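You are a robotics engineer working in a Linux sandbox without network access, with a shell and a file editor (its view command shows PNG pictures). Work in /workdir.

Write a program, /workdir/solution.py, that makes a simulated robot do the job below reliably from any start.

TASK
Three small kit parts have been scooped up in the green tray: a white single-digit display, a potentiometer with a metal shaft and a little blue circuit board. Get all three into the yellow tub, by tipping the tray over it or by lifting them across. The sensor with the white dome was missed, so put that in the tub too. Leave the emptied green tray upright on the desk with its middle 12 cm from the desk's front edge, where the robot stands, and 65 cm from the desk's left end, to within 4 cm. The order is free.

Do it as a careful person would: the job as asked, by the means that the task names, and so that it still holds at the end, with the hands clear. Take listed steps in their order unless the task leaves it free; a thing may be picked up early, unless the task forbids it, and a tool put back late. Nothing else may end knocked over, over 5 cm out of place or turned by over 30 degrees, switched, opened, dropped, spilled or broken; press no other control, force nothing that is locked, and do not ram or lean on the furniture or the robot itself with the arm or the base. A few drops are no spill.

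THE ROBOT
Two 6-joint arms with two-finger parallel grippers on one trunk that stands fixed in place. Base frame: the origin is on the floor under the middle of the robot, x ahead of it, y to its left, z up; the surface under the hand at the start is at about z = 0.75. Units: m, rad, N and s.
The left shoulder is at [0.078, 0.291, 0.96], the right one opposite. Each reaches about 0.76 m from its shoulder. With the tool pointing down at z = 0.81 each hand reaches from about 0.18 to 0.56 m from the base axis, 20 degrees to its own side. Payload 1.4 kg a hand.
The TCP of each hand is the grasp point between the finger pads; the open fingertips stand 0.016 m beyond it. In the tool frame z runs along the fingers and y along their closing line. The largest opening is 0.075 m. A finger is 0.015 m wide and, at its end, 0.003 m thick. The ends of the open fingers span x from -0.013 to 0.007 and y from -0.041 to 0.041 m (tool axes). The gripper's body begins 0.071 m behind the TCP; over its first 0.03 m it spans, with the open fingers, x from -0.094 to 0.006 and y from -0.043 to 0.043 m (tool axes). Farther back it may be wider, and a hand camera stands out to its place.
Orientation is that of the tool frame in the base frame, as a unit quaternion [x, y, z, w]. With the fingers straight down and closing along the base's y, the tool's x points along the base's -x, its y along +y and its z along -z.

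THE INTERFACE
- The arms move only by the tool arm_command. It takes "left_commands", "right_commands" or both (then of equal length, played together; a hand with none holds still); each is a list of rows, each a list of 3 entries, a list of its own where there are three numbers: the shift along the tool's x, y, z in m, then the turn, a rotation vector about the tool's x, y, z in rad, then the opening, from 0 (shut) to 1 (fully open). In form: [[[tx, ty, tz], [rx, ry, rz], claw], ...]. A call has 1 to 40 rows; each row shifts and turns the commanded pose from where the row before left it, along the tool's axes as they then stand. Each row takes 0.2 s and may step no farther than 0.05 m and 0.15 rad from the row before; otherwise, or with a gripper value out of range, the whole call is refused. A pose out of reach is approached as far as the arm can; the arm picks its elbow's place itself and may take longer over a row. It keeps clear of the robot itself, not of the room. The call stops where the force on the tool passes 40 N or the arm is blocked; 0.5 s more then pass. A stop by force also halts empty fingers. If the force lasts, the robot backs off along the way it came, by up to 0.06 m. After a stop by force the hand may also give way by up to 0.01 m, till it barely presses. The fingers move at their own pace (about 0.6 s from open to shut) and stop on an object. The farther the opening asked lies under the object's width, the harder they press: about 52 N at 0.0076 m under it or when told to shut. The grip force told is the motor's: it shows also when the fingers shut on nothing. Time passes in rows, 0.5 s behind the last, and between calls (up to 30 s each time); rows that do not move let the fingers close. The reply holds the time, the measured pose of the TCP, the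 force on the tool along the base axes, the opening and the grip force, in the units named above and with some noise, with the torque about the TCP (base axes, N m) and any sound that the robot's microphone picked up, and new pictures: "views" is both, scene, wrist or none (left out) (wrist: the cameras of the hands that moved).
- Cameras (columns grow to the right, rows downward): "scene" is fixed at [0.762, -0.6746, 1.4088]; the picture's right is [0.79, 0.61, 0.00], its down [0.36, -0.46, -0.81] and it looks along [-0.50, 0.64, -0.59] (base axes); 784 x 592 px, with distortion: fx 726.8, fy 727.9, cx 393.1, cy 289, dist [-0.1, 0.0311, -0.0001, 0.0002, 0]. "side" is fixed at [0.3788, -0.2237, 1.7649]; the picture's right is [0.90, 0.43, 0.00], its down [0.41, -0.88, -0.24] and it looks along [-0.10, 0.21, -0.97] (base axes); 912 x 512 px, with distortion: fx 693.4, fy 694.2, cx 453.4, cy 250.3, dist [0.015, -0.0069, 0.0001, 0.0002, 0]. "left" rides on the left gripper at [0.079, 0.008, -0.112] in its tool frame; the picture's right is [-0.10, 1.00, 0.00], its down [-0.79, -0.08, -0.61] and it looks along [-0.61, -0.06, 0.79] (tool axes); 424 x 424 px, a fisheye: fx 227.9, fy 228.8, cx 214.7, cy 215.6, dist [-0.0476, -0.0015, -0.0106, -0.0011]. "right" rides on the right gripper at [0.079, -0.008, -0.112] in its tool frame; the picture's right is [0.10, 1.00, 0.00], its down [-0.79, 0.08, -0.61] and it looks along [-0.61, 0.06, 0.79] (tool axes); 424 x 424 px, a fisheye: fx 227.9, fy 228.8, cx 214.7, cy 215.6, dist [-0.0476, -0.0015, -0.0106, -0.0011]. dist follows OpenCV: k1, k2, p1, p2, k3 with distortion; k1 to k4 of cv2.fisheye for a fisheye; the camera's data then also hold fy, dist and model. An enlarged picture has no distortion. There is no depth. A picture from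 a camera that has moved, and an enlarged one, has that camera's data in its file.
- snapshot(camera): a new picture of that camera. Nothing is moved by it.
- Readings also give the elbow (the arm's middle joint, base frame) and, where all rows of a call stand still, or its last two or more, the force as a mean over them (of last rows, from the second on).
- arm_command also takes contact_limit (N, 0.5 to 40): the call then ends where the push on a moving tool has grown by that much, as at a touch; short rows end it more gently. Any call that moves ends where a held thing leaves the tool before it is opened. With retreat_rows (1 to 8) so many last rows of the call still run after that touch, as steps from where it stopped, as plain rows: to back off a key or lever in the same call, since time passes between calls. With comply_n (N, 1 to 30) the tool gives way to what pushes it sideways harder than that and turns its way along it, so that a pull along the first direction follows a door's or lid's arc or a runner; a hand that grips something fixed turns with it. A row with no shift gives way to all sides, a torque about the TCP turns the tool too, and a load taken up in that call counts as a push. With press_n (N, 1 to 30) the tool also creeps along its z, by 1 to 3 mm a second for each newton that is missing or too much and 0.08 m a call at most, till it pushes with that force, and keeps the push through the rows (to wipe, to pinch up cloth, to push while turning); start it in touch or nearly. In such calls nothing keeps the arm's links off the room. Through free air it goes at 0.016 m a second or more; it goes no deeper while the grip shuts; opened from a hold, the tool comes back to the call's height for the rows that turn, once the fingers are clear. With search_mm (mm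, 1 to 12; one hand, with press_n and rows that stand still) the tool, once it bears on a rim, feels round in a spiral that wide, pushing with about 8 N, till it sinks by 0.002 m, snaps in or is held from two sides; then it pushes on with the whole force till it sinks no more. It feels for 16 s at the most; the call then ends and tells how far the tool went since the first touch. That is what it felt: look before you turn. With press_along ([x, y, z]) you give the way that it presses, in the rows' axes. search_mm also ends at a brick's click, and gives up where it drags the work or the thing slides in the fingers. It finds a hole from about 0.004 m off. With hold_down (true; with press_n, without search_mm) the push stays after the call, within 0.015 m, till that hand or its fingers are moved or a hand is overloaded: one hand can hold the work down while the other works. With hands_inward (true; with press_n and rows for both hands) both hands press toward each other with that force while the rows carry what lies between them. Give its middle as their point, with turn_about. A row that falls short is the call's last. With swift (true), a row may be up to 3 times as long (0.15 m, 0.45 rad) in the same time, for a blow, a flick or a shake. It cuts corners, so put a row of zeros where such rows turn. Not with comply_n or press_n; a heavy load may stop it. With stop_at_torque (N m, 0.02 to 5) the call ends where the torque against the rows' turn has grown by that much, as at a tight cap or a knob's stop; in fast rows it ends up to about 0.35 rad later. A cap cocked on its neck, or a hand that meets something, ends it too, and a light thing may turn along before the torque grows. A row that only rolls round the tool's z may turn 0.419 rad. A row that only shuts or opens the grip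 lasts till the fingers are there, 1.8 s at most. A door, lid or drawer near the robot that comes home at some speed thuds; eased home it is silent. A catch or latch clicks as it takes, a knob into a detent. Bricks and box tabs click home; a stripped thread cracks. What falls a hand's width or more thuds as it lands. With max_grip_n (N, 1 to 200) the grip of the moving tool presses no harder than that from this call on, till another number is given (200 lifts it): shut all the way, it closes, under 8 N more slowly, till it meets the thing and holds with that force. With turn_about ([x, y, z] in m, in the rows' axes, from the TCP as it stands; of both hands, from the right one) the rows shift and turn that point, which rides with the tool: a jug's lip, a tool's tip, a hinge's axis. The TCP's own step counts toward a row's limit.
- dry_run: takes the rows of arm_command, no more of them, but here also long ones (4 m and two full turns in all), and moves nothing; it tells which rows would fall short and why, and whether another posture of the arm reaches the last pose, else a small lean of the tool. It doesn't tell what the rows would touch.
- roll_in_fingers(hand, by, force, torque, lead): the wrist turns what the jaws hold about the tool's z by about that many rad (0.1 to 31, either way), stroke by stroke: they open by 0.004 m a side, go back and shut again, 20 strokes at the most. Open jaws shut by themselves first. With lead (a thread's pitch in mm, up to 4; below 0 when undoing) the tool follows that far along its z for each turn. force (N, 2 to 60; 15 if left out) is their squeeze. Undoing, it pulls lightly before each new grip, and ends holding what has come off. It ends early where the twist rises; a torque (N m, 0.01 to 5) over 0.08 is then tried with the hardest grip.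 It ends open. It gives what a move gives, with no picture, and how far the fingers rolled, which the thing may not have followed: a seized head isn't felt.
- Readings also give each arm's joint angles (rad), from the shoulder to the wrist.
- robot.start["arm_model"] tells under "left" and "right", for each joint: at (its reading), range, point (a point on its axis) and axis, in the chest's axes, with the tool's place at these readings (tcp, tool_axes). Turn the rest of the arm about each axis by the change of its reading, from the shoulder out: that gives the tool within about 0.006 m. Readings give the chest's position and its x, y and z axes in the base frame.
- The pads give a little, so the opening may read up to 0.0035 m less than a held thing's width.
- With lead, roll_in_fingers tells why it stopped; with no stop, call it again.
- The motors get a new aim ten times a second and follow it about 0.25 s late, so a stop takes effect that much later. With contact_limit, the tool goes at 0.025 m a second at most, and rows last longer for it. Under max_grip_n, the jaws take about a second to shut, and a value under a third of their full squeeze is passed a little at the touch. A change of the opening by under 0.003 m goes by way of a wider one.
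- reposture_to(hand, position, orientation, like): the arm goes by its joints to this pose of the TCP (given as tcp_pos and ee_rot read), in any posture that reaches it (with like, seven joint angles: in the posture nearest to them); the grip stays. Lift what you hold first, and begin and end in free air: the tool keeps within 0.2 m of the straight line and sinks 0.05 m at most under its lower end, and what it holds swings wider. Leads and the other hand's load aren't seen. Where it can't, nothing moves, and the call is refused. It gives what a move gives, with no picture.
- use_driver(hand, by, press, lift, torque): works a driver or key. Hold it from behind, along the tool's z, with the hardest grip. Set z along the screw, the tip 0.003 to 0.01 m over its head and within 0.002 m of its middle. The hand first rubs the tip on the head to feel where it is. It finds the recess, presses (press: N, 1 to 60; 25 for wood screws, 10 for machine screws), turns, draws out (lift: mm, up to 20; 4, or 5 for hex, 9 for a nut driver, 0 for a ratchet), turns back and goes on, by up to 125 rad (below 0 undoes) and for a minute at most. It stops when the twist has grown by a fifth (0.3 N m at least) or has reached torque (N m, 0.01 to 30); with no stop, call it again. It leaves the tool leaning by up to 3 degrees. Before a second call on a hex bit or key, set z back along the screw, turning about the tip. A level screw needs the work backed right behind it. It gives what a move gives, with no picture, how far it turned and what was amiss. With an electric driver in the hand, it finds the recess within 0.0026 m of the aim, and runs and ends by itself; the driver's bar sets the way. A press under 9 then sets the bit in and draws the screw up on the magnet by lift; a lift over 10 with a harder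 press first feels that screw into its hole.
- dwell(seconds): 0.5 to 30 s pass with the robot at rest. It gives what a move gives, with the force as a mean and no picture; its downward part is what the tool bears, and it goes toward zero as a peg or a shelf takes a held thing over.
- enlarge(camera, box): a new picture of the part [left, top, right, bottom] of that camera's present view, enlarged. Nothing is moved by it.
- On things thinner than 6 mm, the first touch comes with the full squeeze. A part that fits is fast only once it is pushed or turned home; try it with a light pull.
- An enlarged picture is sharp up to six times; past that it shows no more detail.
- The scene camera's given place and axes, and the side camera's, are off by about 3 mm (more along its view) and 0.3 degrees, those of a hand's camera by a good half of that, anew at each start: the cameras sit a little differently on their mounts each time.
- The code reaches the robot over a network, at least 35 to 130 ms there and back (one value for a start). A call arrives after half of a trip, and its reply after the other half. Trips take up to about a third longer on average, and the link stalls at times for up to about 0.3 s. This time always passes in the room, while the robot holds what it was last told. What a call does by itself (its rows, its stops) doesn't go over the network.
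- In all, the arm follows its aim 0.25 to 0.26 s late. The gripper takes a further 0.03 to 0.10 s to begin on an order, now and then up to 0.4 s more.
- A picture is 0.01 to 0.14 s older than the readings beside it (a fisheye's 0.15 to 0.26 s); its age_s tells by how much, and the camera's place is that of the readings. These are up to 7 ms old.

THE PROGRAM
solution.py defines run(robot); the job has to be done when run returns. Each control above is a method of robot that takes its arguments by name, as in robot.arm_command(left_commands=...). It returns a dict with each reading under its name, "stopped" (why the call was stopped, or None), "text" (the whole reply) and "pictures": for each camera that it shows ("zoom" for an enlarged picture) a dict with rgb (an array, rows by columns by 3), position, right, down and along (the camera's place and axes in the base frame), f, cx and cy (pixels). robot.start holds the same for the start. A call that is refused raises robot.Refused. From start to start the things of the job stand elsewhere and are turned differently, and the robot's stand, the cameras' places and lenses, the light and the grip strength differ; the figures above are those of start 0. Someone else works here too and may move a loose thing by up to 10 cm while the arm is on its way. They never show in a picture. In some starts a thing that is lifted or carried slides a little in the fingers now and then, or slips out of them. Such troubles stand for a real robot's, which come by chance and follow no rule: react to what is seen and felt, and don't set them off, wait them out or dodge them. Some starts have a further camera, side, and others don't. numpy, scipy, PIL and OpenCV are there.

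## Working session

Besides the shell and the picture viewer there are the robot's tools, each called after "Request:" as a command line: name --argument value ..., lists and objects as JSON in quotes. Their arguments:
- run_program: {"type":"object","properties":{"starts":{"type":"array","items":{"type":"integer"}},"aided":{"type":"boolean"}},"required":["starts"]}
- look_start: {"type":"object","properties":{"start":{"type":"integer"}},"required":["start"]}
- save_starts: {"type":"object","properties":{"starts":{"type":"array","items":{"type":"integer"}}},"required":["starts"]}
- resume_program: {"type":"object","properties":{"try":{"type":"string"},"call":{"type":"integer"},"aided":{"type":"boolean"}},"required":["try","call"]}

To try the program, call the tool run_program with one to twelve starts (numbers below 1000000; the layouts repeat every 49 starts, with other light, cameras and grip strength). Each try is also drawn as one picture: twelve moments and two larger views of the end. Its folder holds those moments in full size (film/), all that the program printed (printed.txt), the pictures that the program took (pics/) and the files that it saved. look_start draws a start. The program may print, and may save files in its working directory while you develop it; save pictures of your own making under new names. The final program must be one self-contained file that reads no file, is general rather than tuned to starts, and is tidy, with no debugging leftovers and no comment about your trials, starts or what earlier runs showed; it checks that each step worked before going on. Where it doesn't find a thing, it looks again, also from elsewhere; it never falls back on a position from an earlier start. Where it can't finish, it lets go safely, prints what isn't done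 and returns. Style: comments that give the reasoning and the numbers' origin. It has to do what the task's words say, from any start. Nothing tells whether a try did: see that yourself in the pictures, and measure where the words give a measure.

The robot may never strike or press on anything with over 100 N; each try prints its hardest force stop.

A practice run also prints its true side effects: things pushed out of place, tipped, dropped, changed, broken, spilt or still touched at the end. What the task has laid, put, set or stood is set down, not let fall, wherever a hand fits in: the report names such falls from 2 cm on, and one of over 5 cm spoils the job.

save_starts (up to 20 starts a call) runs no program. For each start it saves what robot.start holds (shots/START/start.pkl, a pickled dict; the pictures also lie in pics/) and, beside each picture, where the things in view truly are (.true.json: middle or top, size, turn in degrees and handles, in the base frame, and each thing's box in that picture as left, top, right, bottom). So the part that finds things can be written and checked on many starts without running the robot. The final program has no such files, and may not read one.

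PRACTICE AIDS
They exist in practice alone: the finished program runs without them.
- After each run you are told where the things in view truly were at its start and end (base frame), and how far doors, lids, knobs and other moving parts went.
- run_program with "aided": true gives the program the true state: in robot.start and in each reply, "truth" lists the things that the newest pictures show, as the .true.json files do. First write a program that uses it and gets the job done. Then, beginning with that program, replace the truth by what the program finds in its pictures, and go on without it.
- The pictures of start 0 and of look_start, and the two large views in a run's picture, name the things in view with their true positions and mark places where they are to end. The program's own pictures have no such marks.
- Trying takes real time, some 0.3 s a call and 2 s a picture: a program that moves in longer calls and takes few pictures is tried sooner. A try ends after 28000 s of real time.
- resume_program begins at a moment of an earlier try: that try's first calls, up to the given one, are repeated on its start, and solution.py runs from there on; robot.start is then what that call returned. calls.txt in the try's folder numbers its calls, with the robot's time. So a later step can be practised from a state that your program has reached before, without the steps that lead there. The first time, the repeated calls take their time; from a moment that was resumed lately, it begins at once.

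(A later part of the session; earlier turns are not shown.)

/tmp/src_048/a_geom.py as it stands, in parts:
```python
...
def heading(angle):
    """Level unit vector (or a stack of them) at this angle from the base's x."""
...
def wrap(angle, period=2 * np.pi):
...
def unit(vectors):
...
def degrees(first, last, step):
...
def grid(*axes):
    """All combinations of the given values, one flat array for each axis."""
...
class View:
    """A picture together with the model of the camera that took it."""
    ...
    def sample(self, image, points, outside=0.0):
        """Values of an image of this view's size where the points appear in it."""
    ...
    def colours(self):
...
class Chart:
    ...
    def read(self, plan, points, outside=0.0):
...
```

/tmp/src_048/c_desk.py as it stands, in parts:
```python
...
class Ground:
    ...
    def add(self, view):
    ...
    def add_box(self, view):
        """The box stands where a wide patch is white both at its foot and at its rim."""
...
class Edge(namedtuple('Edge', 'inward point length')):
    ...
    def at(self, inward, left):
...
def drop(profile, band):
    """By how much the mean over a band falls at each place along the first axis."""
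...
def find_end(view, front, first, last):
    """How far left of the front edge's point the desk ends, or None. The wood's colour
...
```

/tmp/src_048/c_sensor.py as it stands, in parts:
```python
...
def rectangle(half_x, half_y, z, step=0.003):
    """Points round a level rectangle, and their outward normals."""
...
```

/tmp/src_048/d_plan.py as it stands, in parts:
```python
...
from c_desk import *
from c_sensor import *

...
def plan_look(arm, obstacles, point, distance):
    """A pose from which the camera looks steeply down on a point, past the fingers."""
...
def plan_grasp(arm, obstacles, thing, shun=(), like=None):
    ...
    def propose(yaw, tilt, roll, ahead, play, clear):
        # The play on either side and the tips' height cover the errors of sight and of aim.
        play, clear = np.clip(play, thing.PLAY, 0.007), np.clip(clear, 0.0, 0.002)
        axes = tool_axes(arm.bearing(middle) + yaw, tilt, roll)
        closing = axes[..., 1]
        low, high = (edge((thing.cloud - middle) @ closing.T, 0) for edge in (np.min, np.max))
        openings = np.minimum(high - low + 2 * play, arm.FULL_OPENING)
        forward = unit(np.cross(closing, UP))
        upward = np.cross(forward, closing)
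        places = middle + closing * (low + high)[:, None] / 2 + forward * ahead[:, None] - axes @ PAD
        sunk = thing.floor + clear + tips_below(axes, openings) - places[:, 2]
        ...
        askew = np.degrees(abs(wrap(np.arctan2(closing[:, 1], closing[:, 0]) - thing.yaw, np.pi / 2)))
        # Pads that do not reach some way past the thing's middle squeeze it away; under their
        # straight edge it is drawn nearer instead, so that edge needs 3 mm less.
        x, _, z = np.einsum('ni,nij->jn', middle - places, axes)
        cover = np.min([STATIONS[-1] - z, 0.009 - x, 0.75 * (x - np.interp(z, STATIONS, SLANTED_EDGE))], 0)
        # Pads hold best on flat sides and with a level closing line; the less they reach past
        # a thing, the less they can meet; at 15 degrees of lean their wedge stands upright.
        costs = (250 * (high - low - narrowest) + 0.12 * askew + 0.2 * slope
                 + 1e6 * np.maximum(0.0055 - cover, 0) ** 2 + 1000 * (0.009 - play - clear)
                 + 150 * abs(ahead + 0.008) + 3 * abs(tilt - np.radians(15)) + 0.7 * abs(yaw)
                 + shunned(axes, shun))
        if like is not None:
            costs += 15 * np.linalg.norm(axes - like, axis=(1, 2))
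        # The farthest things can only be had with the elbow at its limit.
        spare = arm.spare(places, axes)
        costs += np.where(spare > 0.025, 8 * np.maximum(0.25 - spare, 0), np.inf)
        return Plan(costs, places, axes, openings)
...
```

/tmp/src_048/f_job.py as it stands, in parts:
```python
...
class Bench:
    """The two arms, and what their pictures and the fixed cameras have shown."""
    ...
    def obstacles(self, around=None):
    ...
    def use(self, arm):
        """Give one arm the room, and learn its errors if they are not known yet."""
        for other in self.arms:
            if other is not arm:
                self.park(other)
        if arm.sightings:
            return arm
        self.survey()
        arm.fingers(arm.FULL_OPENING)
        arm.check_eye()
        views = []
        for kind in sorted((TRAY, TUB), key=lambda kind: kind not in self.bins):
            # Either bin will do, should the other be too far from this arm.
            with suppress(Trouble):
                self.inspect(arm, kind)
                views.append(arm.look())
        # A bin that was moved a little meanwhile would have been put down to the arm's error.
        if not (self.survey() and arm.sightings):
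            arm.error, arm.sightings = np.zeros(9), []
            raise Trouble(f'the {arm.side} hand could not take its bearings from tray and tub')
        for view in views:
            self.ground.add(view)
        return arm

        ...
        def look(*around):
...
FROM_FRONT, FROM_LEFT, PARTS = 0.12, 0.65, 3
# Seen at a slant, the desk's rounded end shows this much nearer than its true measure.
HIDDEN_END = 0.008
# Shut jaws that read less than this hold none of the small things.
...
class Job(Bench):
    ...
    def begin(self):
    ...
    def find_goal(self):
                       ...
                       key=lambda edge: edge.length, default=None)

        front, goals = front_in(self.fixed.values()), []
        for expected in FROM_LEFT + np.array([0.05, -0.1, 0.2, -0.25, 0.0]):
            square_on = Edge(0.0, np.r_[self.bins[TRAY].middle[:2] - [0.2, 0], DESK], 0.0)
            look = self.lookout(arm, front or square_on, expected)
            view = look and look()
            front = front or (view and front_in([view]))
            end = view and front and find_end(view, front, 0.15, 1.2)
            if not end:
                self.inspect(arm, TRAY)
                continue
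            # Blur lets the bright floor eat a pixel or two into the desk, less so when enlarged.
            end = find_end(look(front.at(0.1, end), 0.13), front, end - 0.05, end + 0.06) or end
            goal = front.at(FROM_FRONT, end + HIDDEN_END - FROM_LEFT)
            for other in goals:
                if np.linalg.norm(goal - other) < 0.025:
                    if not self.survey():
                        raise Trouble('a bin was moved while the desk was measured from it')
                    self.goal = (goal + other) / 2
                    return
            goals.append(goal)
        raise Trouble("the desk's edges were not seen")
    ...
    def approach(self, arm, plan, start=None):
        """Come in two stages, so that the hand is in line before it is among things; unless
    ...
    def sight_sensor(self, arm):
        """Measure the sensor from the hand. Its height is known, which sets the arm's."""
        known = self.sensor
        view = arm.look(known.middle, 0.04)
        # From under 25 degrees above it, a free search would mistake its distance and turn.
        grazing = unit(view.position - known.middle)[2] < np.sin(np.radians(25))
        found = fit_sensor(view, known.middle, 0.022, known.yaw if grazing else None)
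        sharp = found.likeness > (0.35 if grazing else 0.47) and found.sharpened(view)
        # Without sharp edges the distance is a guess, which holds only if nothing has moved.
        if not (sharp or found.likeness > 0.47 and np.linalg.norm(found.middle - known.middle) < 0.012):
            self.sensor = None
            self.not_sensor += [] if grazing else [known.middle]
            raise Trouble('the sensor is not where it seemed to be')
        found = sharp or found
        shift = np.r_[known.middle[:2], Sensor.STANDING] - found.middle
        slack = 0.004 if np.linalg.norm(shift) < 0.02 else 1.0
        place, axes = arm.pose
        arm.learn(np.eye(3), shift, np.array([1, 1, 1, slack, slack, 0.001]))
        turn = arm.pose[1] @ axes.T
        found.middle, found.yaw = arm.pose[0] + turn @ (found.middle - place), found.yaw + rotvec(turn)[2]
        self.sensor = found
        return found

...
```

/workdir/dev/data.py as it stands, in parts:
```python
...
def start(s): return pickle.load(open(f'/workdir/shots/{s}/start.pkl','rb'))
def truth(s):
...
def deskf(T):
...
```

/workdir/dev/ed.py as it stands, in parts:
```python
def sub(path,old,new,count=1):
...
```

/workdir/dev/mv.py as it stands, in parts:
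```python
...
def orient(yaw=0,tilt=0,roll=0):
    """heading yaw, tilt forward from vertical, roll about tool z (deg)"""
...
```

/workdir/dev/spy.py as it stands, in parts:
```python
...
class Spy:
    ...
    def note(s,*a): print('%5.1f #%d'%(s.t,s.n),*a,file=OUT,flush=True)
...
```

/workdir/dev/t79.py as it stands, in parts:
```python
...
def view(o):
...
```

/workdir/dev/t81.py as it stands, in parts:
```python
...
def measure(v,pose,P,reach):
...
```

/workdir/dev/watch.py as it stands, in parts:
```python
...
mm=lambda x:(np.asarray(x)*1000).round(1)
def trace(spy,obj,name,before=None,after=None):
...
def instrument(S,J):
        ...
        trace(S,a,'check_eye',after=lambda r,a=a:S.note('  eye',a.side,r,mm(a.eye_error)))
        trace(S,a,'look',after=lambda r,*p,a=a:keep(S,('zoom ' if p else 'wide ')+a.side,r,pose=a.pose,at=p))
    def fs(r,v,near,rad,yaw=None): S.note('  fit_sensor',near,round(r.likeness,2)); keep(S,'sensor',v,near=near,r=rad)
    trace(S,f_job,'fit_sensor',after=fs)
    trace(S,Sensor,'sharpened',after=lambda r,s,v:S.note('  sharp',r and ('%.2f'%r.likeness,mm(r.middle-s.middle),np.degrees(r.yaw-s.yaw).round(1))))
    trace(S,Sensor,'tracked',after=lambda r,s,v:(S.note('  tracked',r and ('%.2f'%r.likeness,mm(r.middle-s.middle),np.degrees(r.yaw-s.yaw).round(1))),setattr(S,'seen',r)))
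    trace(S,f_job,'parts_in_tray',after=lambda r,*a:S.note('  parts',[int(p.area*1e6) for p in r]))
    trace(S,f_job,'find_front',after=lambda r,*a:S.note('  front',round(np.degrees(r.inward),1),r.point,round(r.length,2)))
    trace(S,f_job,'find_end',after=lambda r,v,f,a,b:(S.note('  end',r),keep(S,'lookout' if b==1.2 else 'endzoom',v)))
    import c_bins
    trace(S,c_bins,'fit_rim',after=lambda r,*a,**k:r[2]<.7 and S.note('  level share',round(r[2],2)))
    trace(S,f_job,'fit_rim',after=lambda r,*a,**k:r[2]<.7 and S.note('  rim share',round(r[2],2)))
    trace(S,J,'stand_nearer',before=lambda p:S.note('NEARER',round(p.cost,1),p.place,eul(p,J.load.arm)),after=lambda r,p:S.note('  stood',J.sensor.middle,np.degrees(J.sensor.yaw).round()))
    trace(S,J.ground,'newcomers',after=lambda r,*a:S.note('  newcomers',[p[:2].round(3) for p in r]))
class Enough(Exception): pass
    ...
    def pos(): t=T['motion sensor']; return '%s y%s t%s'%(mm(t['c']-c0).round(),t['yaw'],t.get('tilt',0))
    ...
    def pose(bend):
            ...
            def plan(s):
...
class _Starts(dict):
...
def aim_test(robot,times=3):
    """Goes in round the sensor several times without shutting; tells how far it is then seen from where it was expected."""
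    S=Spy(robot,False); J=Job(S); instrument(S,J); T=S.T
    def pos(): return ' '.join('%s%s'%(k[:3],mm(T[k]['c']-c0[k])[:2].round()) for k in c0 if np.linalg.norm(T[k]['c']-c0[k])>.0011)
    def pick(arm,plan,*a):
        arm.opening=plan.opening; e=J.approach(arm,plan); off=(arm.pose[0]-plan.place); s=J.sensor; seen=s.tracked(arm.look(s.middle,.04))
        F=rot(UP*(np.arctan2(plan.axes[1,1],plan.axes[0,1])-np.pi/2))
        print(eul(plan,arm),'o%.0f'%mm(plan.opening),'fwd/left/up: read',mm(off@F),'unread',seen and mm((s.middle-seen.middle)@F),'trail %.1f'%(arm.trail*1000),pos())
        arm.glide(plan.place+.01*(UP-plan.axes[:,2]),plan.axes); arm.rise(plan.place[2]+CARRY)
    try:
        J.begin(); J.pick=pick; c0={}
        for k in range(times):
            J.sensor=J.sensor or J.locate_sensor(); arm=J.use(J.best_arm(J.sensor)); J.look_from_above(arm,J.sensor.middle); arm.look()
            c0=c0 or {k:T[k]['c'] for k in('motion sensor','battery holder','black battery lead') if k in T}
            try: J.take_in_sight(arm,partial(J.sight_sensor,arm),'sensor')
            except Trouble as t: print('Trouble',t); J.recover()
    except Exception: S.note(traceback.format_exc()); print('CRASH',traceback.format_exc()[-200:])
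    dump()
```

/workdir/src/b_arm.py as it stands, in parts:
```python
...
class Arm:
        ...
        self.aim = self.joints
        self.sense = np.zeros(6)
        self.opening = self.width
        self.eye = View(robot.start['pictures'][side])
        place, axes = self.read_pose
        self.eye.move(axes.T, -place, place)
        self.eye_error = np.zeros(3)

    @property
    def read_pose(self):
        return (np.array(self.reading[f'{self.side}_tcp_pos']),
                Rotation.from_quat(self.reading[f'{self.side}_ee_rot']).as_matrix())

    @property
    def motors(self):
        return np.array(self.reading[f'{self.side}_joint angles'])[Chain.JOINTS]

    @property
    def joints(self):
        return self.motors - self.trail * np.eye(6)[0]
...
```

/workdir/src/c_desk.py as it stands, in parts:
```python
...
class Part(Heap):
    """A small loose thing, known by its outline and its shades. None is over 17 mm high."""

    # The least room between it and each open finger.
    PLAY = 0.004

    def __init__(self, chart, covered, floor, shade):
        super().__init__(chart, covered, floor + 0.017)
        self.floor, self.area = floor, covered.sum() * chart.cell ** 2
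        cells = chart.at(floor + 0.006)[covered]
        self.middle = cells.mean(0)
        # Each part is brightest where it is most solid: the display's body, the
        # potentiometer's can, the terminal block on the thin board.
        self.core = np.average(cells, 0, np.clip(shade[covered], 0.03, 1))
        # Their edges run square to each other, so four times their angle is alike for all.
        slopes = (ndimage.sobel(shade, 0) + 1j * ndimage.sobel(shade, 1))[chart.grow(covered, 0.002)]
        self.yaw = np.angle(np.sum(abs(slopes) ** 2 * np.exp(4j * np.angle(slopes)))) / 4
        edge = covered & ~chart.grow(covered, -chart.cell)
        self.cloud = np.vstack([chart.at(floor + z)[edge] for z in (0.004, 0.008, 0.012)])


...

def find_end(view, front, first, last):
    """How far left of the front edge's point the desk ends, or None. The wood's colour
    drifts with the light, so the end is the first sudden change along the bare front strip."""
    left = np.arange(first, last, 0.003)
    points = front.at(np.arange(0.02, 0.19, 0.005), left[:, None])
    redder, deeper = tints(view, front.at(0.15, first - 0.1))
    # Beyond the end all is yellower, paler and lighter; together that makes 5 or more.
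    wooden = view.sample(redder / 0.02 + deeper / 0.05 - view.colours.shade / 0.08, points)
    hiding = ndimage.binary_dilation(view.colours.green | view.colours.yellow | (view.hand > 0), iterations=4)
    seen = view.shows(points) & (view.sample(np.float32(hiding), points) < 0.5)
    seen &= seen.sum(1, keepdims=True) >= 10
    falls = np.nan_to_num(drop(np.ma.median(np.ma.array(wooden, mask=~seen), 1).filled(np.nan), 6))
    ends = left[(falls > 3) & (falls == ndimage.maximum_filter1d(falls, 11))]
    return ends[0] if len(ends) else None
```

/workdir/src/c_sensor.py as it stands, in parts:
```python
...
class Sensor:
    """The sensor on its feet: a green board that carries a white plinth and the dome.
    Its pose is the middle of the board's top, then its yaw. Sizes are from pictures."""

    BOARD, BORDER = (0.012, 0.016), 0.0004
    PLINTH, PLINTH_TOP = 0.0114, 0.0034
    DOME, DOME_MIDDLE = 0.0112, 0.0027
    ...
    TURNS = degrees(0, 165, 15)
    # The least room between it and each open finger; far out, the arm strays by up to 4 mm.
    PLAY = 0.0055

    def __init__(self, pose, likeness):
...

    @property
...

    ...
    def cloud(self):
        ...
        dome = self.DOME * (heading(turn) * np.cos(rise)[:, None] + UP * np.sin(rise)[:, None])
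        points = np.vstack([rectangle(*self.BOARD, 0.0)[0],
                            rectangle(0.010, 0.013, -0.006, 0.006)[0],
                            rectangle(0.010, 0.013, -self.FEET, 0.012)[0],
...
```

```bash
cd /workdir/dev && python - <<'E'
from ed import sub
# desk's end
sub('c_desk','''def find_end(view, front, first, last):
    """How far left of the front edge's point the desk ends, or None. The wood's colour
    drifts with the light, so the end is the first sudden change along the bare front strip."""
''','''def find_end(view, front, first, last, band):
    """How far left of the front edge's point the desk ends, or None. The wood's colour drifts
    with the light, so the end is the first change within `band` along the bare front strip."""
''')
sub('c_desk','''    # Beyond the end all is yellower, paler and lighter; together that makes 5 or more.
''','''    # Beyond the end all is yellower, paler and lighter; together that makes 4 or more.
''')
sub('c_desk','''    falls = np.nan_to_num(drop(np.ma.median(np.ma.array(wooden, mask=~seen), 1).filled(np.nan), 6))
    ends = left[(falls > 3) & (falls == ndimage.maximum_filter1d(falls, 11))]
''','''    steps = round(band / 0.003)
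    falls = np.nan_to_num(drop(np.ma.median(np.ma.array(wooden, mask=~seen), 1).filled(np.nan), steps))
    ends = left[(falls > 3) & (falls == ndimage.maximum_filter1d(falls, 2 * steps - 1))]
''')
sub('f_job','find_end(view, front, 0.15, 1.2)','find_end(view, front, 0.15, 1.2, 0.018)')
sub('f_job','''            # Blur lets the bright floor eat a pixel or two into the desk, less so when enlarged.
            end = find_end(look(front.at(0.1, end), 0.13), front, end - 0.05, end + 0.06) or end
''','''            # Only an enlarged picture tells the end from the skirting, 2 cm beyond it in the view.
            end = find_end(look(front.at(0.1, end), 0.13), front, end - 0.06, end + 0.06, 0.009) or end
''')
sub('f_job','''# Seen at a slant, the desk's rounded end shows this much nearer than its true measure.
HIDDEN_END = 0.008''','''# Seen at a slant from the hand, the desk's end shows about this much nearer than it is.
HIDDEN_END = 0.010''')
# order of the bins
sub('f_job','''        views = []
        for kind in sorted((TRAY, TUB), key=lambda kind: kind not in self.bins):
            # Either bin will do, should the other be too far from this arm.
''','''        views = []
        # A far bin, seen at a slant, could mislead; but the tray's larger rim tells more.
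        awkward = {kind: plan_look(arm, self.obstacles(), known.middle, 0.09).cost + 3 * (kind is TUB)
                   for kind, known in self.bins.items()}
        for kind in sorted((TRAY, TUB), key=lambda kind: awkward.get(kind, np.inf)):
            # Either bin will do, should the other be too far from this arm.
''')
# play
sub('c_desk','''    # The least room between it and each open finger.
    PLAY = 0.004
''','''    # The least and the most room between it and each open finger.
    PLAY = 0.004, 0.007
''')
sub('c_sensor','''    """The sensor on its feet: a green board that carries a white plinth and the dome.
    Its pose is the middle of the board's top, then its yaw. Sizes are from pictures."""
''','''    """The sensor on its feet: a green board that carries a white plinth and the dome. Its
    pose is the middle of the board's top, then its yaw. Two orange trimmers stand out from
    under the board's side at -x. Sizes are from pictures."""
''')
sub('c_sensor','''    # The least room between it and each open finger; far out, the arm strays by up to 4 mm.
    PLAY = 0.0055
''','''    TRIMMERS = np.stack(grid([-0.0135], np.linspace(-0.006, 0.006, 5), [-0.003, -0.005, -0.007]), -1)
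    # It lies among other things, so the open fingers get only the room that their aim needs.
    # A finger that came down beyond a lead beside it would pinch that too.
    PLAY = 0.004, 0.004
''')
sub('c_sensor','''    @property
    def cloud(self):
        """Points on the board, the feet, the plinth and the dome."""
''','''    def orient(self, view, expected):
        """Outlines leave a half turn open. The trimmers make their side redder by 0.3 or
        more, unless it is turned away; in doubt the yaw stays near the expected one."""
        self.yaw = expected + wrap(self.yaw - expected, np.pi)
        offsets = self.TRIMMERS @ rot(self.yaw * UP).T
        here, opposite = (np.median(view.sample(view.colours.red, self.middle + offsets * [side, side, 1]))
                          for side in (1, -1))
        if here - opposite + 0.5 * unit(view.position - self.middle) @ heading(self.yaw) < -0.1:
            self.yaw += np.pi

    @property
    def cloud(self):
        """Points on the board, the trimmers, the feet, the plinth and the dome."""
''')
sub('c_sensor','''        points = np.vstack([rectangle(*self.BOARD, 0.0)[0],
''','''        points = np.vstack([rectangle(*self.BOARD, 0.0)[0], self.TRIMMERS,
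''')
sub('f_job','''        found = sharp or found
''','''        found = sharp or found
        found.orient(view, known.yaw)
''')
sub('d_plan','np.clip(play, thing.PLAY, 0.007)','np.clip(play, *thing.PLAY)')
sub('d_plan','1000 * (0.009 - play - clear)','1000 * (thing.PLAY[1] - play + 0.002 - clear)')
s=open('watch.py').read()
s=s.replace("after=lambda r,v,f,a,b:(S.note('  end',r)","after=lambda r,v,f,a,b,band:(S.note('  end',r)")
s=s.replace("        arm.opening=plan.opening; e=J.approach(arm,plan); off=","        arm.opening=plan.opening; raw.clear(); e=J.approach(arm,plan); off=")
s=s.replace("'trail %.1f'%(arm.trail*1000),pos())","'glides',[mm(((p-plan.place)@F)[1]).item() for p in raw],'yaw',round(np.degrees(wrap(s.yaw))-T['motion sensor']['yaw']),pos())")
s=s.replace("        J.begin(); J.pick=pick; c0={}","        J.begin(); J.pick=pick; c0={}; raw=[]\n        for a in J.arms: trace(S,a,'_send',after=lambda r,*x,a=a,**k:raw.append(a.pose[0]))")
s=s.replace("('motion sensor','battery holder','black battery lead')","('motion sensor','battery holder','black battery lead','sealed controller board pack')")
open('watch.py','w').write(s)
E
grep -n "cost = \|    return best_plan" ../src/d_plan.py | head -3; cat > t98.py <<'E'
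from data import *
import f_job
from f_job import *
class R: pass
for s in (0,1,6,8,12,14,20,26,32,44):
    r=R(); r.start=start(s); T=truth(s); B=Bench(r); D=deskf(T)
    v=View(r.start['pictures']['scene']); B.ground.add(v); B.ground.add_box(v)
    tray=Bin(TRAY,T['parts tray']['c'],0); tub=Bin(TUB,T['spent cell tub']['c'],0); goal=Bin(TRAY,D(.28,.1),0)
    print(s,[(a.side,[round(plan_look(a,B.obstacles(),b.middle,.09).cost,1) for b in(tray,goal,tub)]) for a in B.arms])
E
python t98.py 2>&1 | sed 's/np.float64//g'
```

```text
133:    best, cost = cheapest(costs, usable, lambda k: 1000 * crowding(
171:        index, cost = cheapest(plans.cost, np.isfinite(plans.cost), partial(lack, plans))
221:    return best_plan(arm, obstacles, propose,
0 [('left', [(0.1), (0.1), (2.8)]), ('right', [(4.0), (1.7), (0.0)])]
1 [('left', [(1.7), (0.0), (0.0)]), ('right', [(6.8), (4.5), (0.5)])]
6 [('left', [(6.6), (3.4), (20.0)]), ('right', [(0.1), (0.1), (14.7)])]
8 [('left', [(1.1), (0.1), (0.1)]), ('right', [(8.0), (5.7), (2.8)])]
12 [('left', [(7.4), (4.0), (1.1)]), ('right', [(7.8), (6.8), (0.5)])]
14 [('left', [(6.2), (2.8), (17.7)]), ('right', [(0.5), (0.1), (14.7)])]
20 [('left', [(7.4), (3.9), (0.5)]), ('right', [(7.7), (6.8), (1.6)])]
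26 [('left', [(1.7), (0.1), (5.7)]), ('right', [(6.8), (4.5), (1.6)])]
32 [('left', [(2.3), (0.0), (5.7)]), ('right', [(5.7), (3.4), (1.1)])]
44 [('left', [(0.5), (0.1), (3.9)]), ('right', [(4.9), (2.2), (0.5)])]
```

```bash
cd /workdir; ls; wc -l src/*; cat solution.py; cat dev/watch.py | head -150
```

```text
dev
pics
runs
shots
solution.py
src
start0
      0 src/__pycache__
    288 src/a_geom.py
    380 src/b_arm.py
    127 src/c_bins.py
    233 src/c_desk.py
    222 src/c_sensor.py
    304 src/d_plan.py
    664 src/f_job.py
     11 src/head.txt
   2229 total
import sys; sys.path.insert(0,'/workdir/dev')
import watch
def run(robot): watch.aim_test(robot)
from spy import *
import f_job,d_plan,functools
from f_job import *
from t13 import eul
from data import deskf
mm=lambda x:(np.asarray(x)*1000).round(1)
def trace(spy,obj,name,before=None,after=None):
    f=getattr(obj,name)
    @functools.wraps(f)
    def g(*a,**k):
        if before: before(*a,**k)
        try: r=f(*a,**k)
        except Trouble as e:
            if not hasattr(e,'seen'): e.seen=1; spy.note('TROUBLE',name,e)
            raise
        if after: after(r,*a,**k)
        return r
    setattr(obj,name,g)
def instrument(S,J):
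    T=S.T
    def err(k):
        t=T.get(KEY[0] if k is TRAY else KEY[1]); b=J.bins.get(k)
        if not b: return ['none']
        if not t: return [b.middle[:2].round(3),np.degrees(b.yaw).round(1)]
        return mm((b.middle-t['c'])[:2]),np.degrees(wrap(b.yaw-np.radians(t['yaw']),k.period)).round(1)
    def insp(r,arm,k,*a): S.note('inspect',arm.side,k.name,*err(k),np.degrees(arm.error[:6]).round(1),mm(arm.error[6:]).round()); keep(S,'inspect '+k.name,r,bin=(J.bins[k].middle,J.bins[k].yaw))
    trace(S,J,'inspect',after=insp)
    trace(S,J,'glance',after=lambda r,arm,k:S.note('glance',k.name,r and (mm((r.middle-J.bins[k].middle)[:2]),np.degrees(wrap(r.yaw-J.bins[k].yaw,k.period)).round(1)),*err(k)))
    def surv(r):
        S.note('survey',*err(TRAY),*err(TUB))
        for c,v in J.fixed.items(): keep(S,'parked '+c,v)
    trace(S,J,'survey',after=surv)
    trace(S,J,'search',before=lambda arm,k:S.note('SEARCH',k.name))
    trace(S,J,'approach',after=lambda r,arm,p,*a:S.note('approach',arm.side,mm(r),eul(p,arm),'o',mm(p.opening),'err',mm(arm.pose[0]-p.place),'bend %.2f'%(arm.joints[2]-.24)))
    trace(S,J,'sight_sensor',after=lambda r,arm:S.note('sight',round(r.likeness,2),r.middle,np.degrees(r.yaw).round()))
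    trace(S,J,'sight_stray',after=lambda r,arm,p:S.note('stray',p,r.middle,int(r.area*1e6)))
    trace(S,J,'count',after=lambda r:S.note('count',dict(J.done),int(J.filled*1e6)))
    def goal(r):
        S.note('goal',J.goal)
        if 'desk' in T: S.note('goal err',mm((J.goal-deskf(T)(.28,.1))@rot(UP*np.radians(T['desk']['yaw']+90))))
    trace(S,J,'find_goal',after=goal)
    for n in('shift_tray','take_from_tray','take_sensor','find_goal','recover','fetch_part','fetch_sensor','deliver','put_back'):
        trace(S,J,n,before=lambda *a,n=n:S.note('==',n))
    for a in J.arms:
        trace(S,a,'fingers',after=lambda r,o,**k:S.note('  fingers',round(o,4),r))
        trace(S,a,'check_eye',after=lambda r,a=a:S.note('  eye',a.side,r,mm(a.eye_error)))
        trace(S,a,'look',after=lambda r,*p,a=a:keep(S,('zoom ' if p else 'wide ')+a.side,r,pose=a.pose,at=p))
    def fs(r,v,near,rad,yaw=None): S.note('  fit_sensor',near,round(r.likeness,2)); keep(S,'sensor',v,near=near,r=rad)
    trace(S,f_job,'fit_sensor',after=fs)
    trace(S,Sensor,'sharpened',after=lambda r,s,v:S.note('  sharp',r and ('%.2f'%r.likeness,mm(r.middle-s.middle),np.degrees(r.yaw-s.yaw).round(1))))
    trace(S,Sensor,'tracked',after=lambda r,s,v:(S.note('  tracked',r and ('%.2f'%r.likeness,mm(r.middle-s.middle),np.degrees(r.yaw-s.yaw).round(1))),setattr(S,'seen',r)))
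    trace(S,f_job,'parts_in_tray',after=lambda r,*a:S.note('  parts',[int(p.area*1e6) for p in r]))
    trace(S,f_job,'find_front',after=lambda r,*a:S.note('  front',round(np.degrees(r.inward),1),r.point,round(r.length,2)))
    trace(S,f_job,'find_end',after=lambda r,v,f,a,b,band:(S.note('  end',r),keep(S,'lookout' if b==1.2 else 'endzoom',v)))
    import c_bins
    trace(S,c_bins,'fit_rim',after=lambda r,*a,**k:r[2]<.7 and S.note('  level share',round(r[2],2)))
    trace(S,f_job,'fit_rim',after=lambda r,*a,**k:r[2]<.7 and S.note('  rim share',round(r[2],2)))
    trace(S,J,'stand_nearer',before=lambda p:S.note('NEARER',round(p.cost,1),p.place,eul(p,J.load.arm)),after=lambda r,p:S.note('  stood',J.sensor.middle,np.degrees(J.sensor.yaw).round()))
    trace(S,J.ground,'newcomers',after=lambda r,*a:S.note('  newcomers',[p[:2].round(3) for p in r]))
class Enough(Exception): pass
def run(robot,side=True,troubles=5):
    S=Spy(robot,side); J=Job(S); instrument(S,J)
    def stop():
        if J.tries[J.recover]>troubles or S.t>800: raise Enough
    trace(S,J,'next_step',before=stop)
    try: J.work(); print(J.undone() or 'Done')
    except Enough: print('ENOUGH')
    except Exception: S.note(traceback.format_exc()); print('CRASH',traceback.format_exc()[-200:])
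    S.note('END',*[(k[:6],(S.T[k]['c']).round(3)) for k in KEY if k in S.T]); dump()
def sensor_only(robot,side=False,troubles=2):
    S=Spy(robot,side); J=Job(S); instrument(S,J)
    try:
        J.begin()
        for k in range(troubles+1):
            try: J.take_sensor(); break
            except Trouble as t: print('Trouble',t); J.recover()
        if J.load: S.dwell(seconds=1.0); print('held',J.load.arm.width)
    except Exception: S.note(traceback.format_exc()); print('CRASH',traceback.format_exc()[-200:])
    S.note('END',*[(k[:6],(S.T[k]['c']).round(3)) for k in KEY if k in S.T]); dump()

def sensor_many(robot,side=False,times=3):
    S=Spy(robot,side); J=Job(S); instrument(S,J); T=S.T
    def pos(): t=T['motion sensor']; return '%s y%s t%s'%(mm(t['c']-c0).round(),t['yaw'],t.get('tilt',0))
    def app(r,arm,p,*a): print(eul(p,arm),'core',mm((J.sensor.core-p.place)@p.axes),'got',mm((J.sensor.core-arm.pose[0])@arm.pose[1]),'h%.1f'%((arm.pose[0][2]-tips_below(arm.pose[1],p.opening)-J.sensor.floor)*1000),end=' ')
    trace(S,J,'approach',after=app)
    trace(S,J,'centre_on_sensor',after=lambda r,arm,p:print('seen',S.seen and mm((S.seen.middle-J.sensor.middle)@p.axes),'now',S.seen and mm((S.seen.core-arm.pose[0])@arm.pose[1]),end=' '))
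    try:
        J.begin(); arm=J.arms[1]; J.park(J.arms[0]); arm.fingers(.075); arm.check_eye(); J.inspect(arm,TUB); J.ground.add(arm.look())
        J.sensor=J.locate_sensor(); c0=T['motion sensor']['c']
        for k in range(times):
            try:
                J.look_from_above(arm,J.sensor.middle); J.take_in_sight(arm,partial(J.sight_sensor,arm),'sensor')
                g=J.load.grasp; w=arm.width; arm.look(); print('w%.1f'%(w*1000),pos(),end=' ')
                J.look_from_above(arm,J.bins[TUB].middle); arm.look(); print('carried w%.1f'%(arm.width*1000),end=' '); J.hold_on()
                travel(arm,J.obstacles(),g.place+CARRY*UP,g.axes,speed=.12); away=g.place+.01*(UP-g.axes[:,2]); arm.glide(np.r_[away[:2],g.place[2]+CARRY],g.axes); arm.glide(away,g.axes); arm.glide(g.place+.001*UP,g.axes,speed=.03)
                arm.fingers(g.opening+.002); J.load=None; arm.glide(away,g.axes); arm.glide(g.place+.04*UP,g.axes); arm.look(); print('back',pos())
            except Trouble as t: print('Trouble',t); J.recover(); J.let_go=None; J.shun.clear()
            if not J.sensor: break
    except Exception: S.note(traceback.format_exc()); print('CRASH',traceback.format_exc()[-200:])
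    dump()

def settle_test(robot):
    import b_arm
    S=Spy(robot,False); J=Job(S); J.park(J.arms[0]); arm=J.arms[1]; rng=np.random.default_rng(1); D=np.radians
    def pose(bend):
        if bend is None: return np.array([.36,-.1,.87])+rng.normal(0,.02,3)*[1,1,.2],tool_axes(D(30+rng.normal(0,20)),D(15))
        ax=tool_axes(D(39),D(57),D(-25)); p=np.array([.66,-.035,.83])+rng.normal(0,.003,3); u=heading(arm.bearing(p))
        while arm.chain.bend(arm.solve(p,ax))>bend: p=p+.0002*u
        return p,ax
    for bend in(.23,.30,.40):
      for b_arm.LEVER in(.08,.2):
        R=[]
        for k in range(6):
            p,ax=pose(bend); row=[]
            try:
                arm.glide(p+[-.06,-.02,.1],ax,.18); arm.anchor(); arm.glide(p+HOVER*UP,ax,.18); arm.anchor()
                arm.glide(p+.018*UP,ax); row+=[arm.pose[0]-p-.018*UP]
                arm.anchor(); arm.settle(p+.018*UP,ax,tries=2); arm.anchor(); row+=[arm.pose[0]-p-.018*UP]
                arm.glide(p,ax,.03); row+=[arm.pose[0]-p]
                for i in range(3): arm.settle(p,ax,tries=1); row+=[arm.pose[0]-p]
                R.append(row); S.note(bend,b_arm.LEVER,mm(row).ravel(),arm.chain.bend(arm.joints).round(2),np.degrees(rotvec(arm.pose[1]@ax.T)).round(1))
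            except Trouble as t: print(t)
        R=np.array(R); print(bend,b_arm.LEVER,'rms',mm(np.sqrt((R**2).sum(2).mean(0))),'max',mm(np.linalg.norm(R,axis=2).max(0)),'z',mm(R[:,:,2].mean(0)))
    dump()

def pinch_map(robot,trials,site=(.33,-.72)):
    """Carries the sensor to free wood and tries sloped pinches on it: (tilt, roll, core x, core z, askew) each."""
    S=Spy(robot,False); J=Job(S); T=S.T; D=np.radians; site=np.r_[site,.7603]
    def true(): t=T['motion sensor']; return t['c'].copy(),t['yaw'],t.get('tilt',0)
    try:
        J.begin(); arm=J.use(J.arms[1]); J.take_sensor(); g=J.load.grasp; s=J.sensor; print(eul(g,arm),mm((s.core-g.place)@g.axes)); Sensor.STANDING=.7603
        want=arm.bearing(site)+D(15)-np.pi/2
        def put(place,axes,s,opening,high):
            sw=arm.bearing(site)-arm.bearing(s.middle); turn=rot(UP*(sw+wrap(want-s.yaw-sw,np.pi))); p=site+turn@(place-s.middle); ax=turn@axes
            if high:
                if not arm.reaches(p,ax): print('unreachable put'); turn=rot(UP*sw); p=site+turn@(place-s.middle); ax=turn@axes
                travel(arm,J.obstacles(),p+CARRY*UP,ax,speed=.12)
            with suppress(Trouble): arm.glide(p+.008*UP,ax); arm.anchor(); arm.glide(p+.001*UP,ax,.03)
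            arm.fingers(opening+.006); arm.glide(p+.003*UP-.02*ax[:,2],ax); arm.glide(p+.03*UP-.02*ax[:,2],ax)
            J.sensor=Sensor(np.r_[site,want],1)
        put(g.place,g.axes,s,g.opening,True); J.load=None
        for tilt,roll,cx,cz,askew in trials:
            arm.opening=.05; p=J.sensor.middle; ax=tool_axes(arm.bearing(p)+D(5),D(35)); travel(arm,[],p-ax@[.04,0,.09],ax)
            s=J.sight_sensor(arm); c0,y0,t0=true()
            if t0: print('tilted'); break
            def plan(s):
                ax=tool_axes(0,D(tilt),D(roll)); a=s.yaw+D(askew)-np.arctan2(ax[1,1],ax[0,1]); b=arm.bearing(s.middle); ax=rot(UP*(b+wrap(a-b,np.pi)))@ax
                e=(s.cloud-s.core)@ax[:,1]; return Plan(0,s.core+ax[:,1]*(e.min()+e.max())/2-ax@[cx/1000,0,cz/1000],ax,np.ptp(e)+.010)
            J.hover(arm,plan(s),[]); s=J.sight_sensor(arm); pl=plan(s); h=pl.place[2]-tips_below(pl.axes,pl.opening)-.75
            e=J.approach(arm,pl); rel=(s.core-arm.pose[0])@arm.pose[1]*1000wc: src/__pycache__: Is a directory
```

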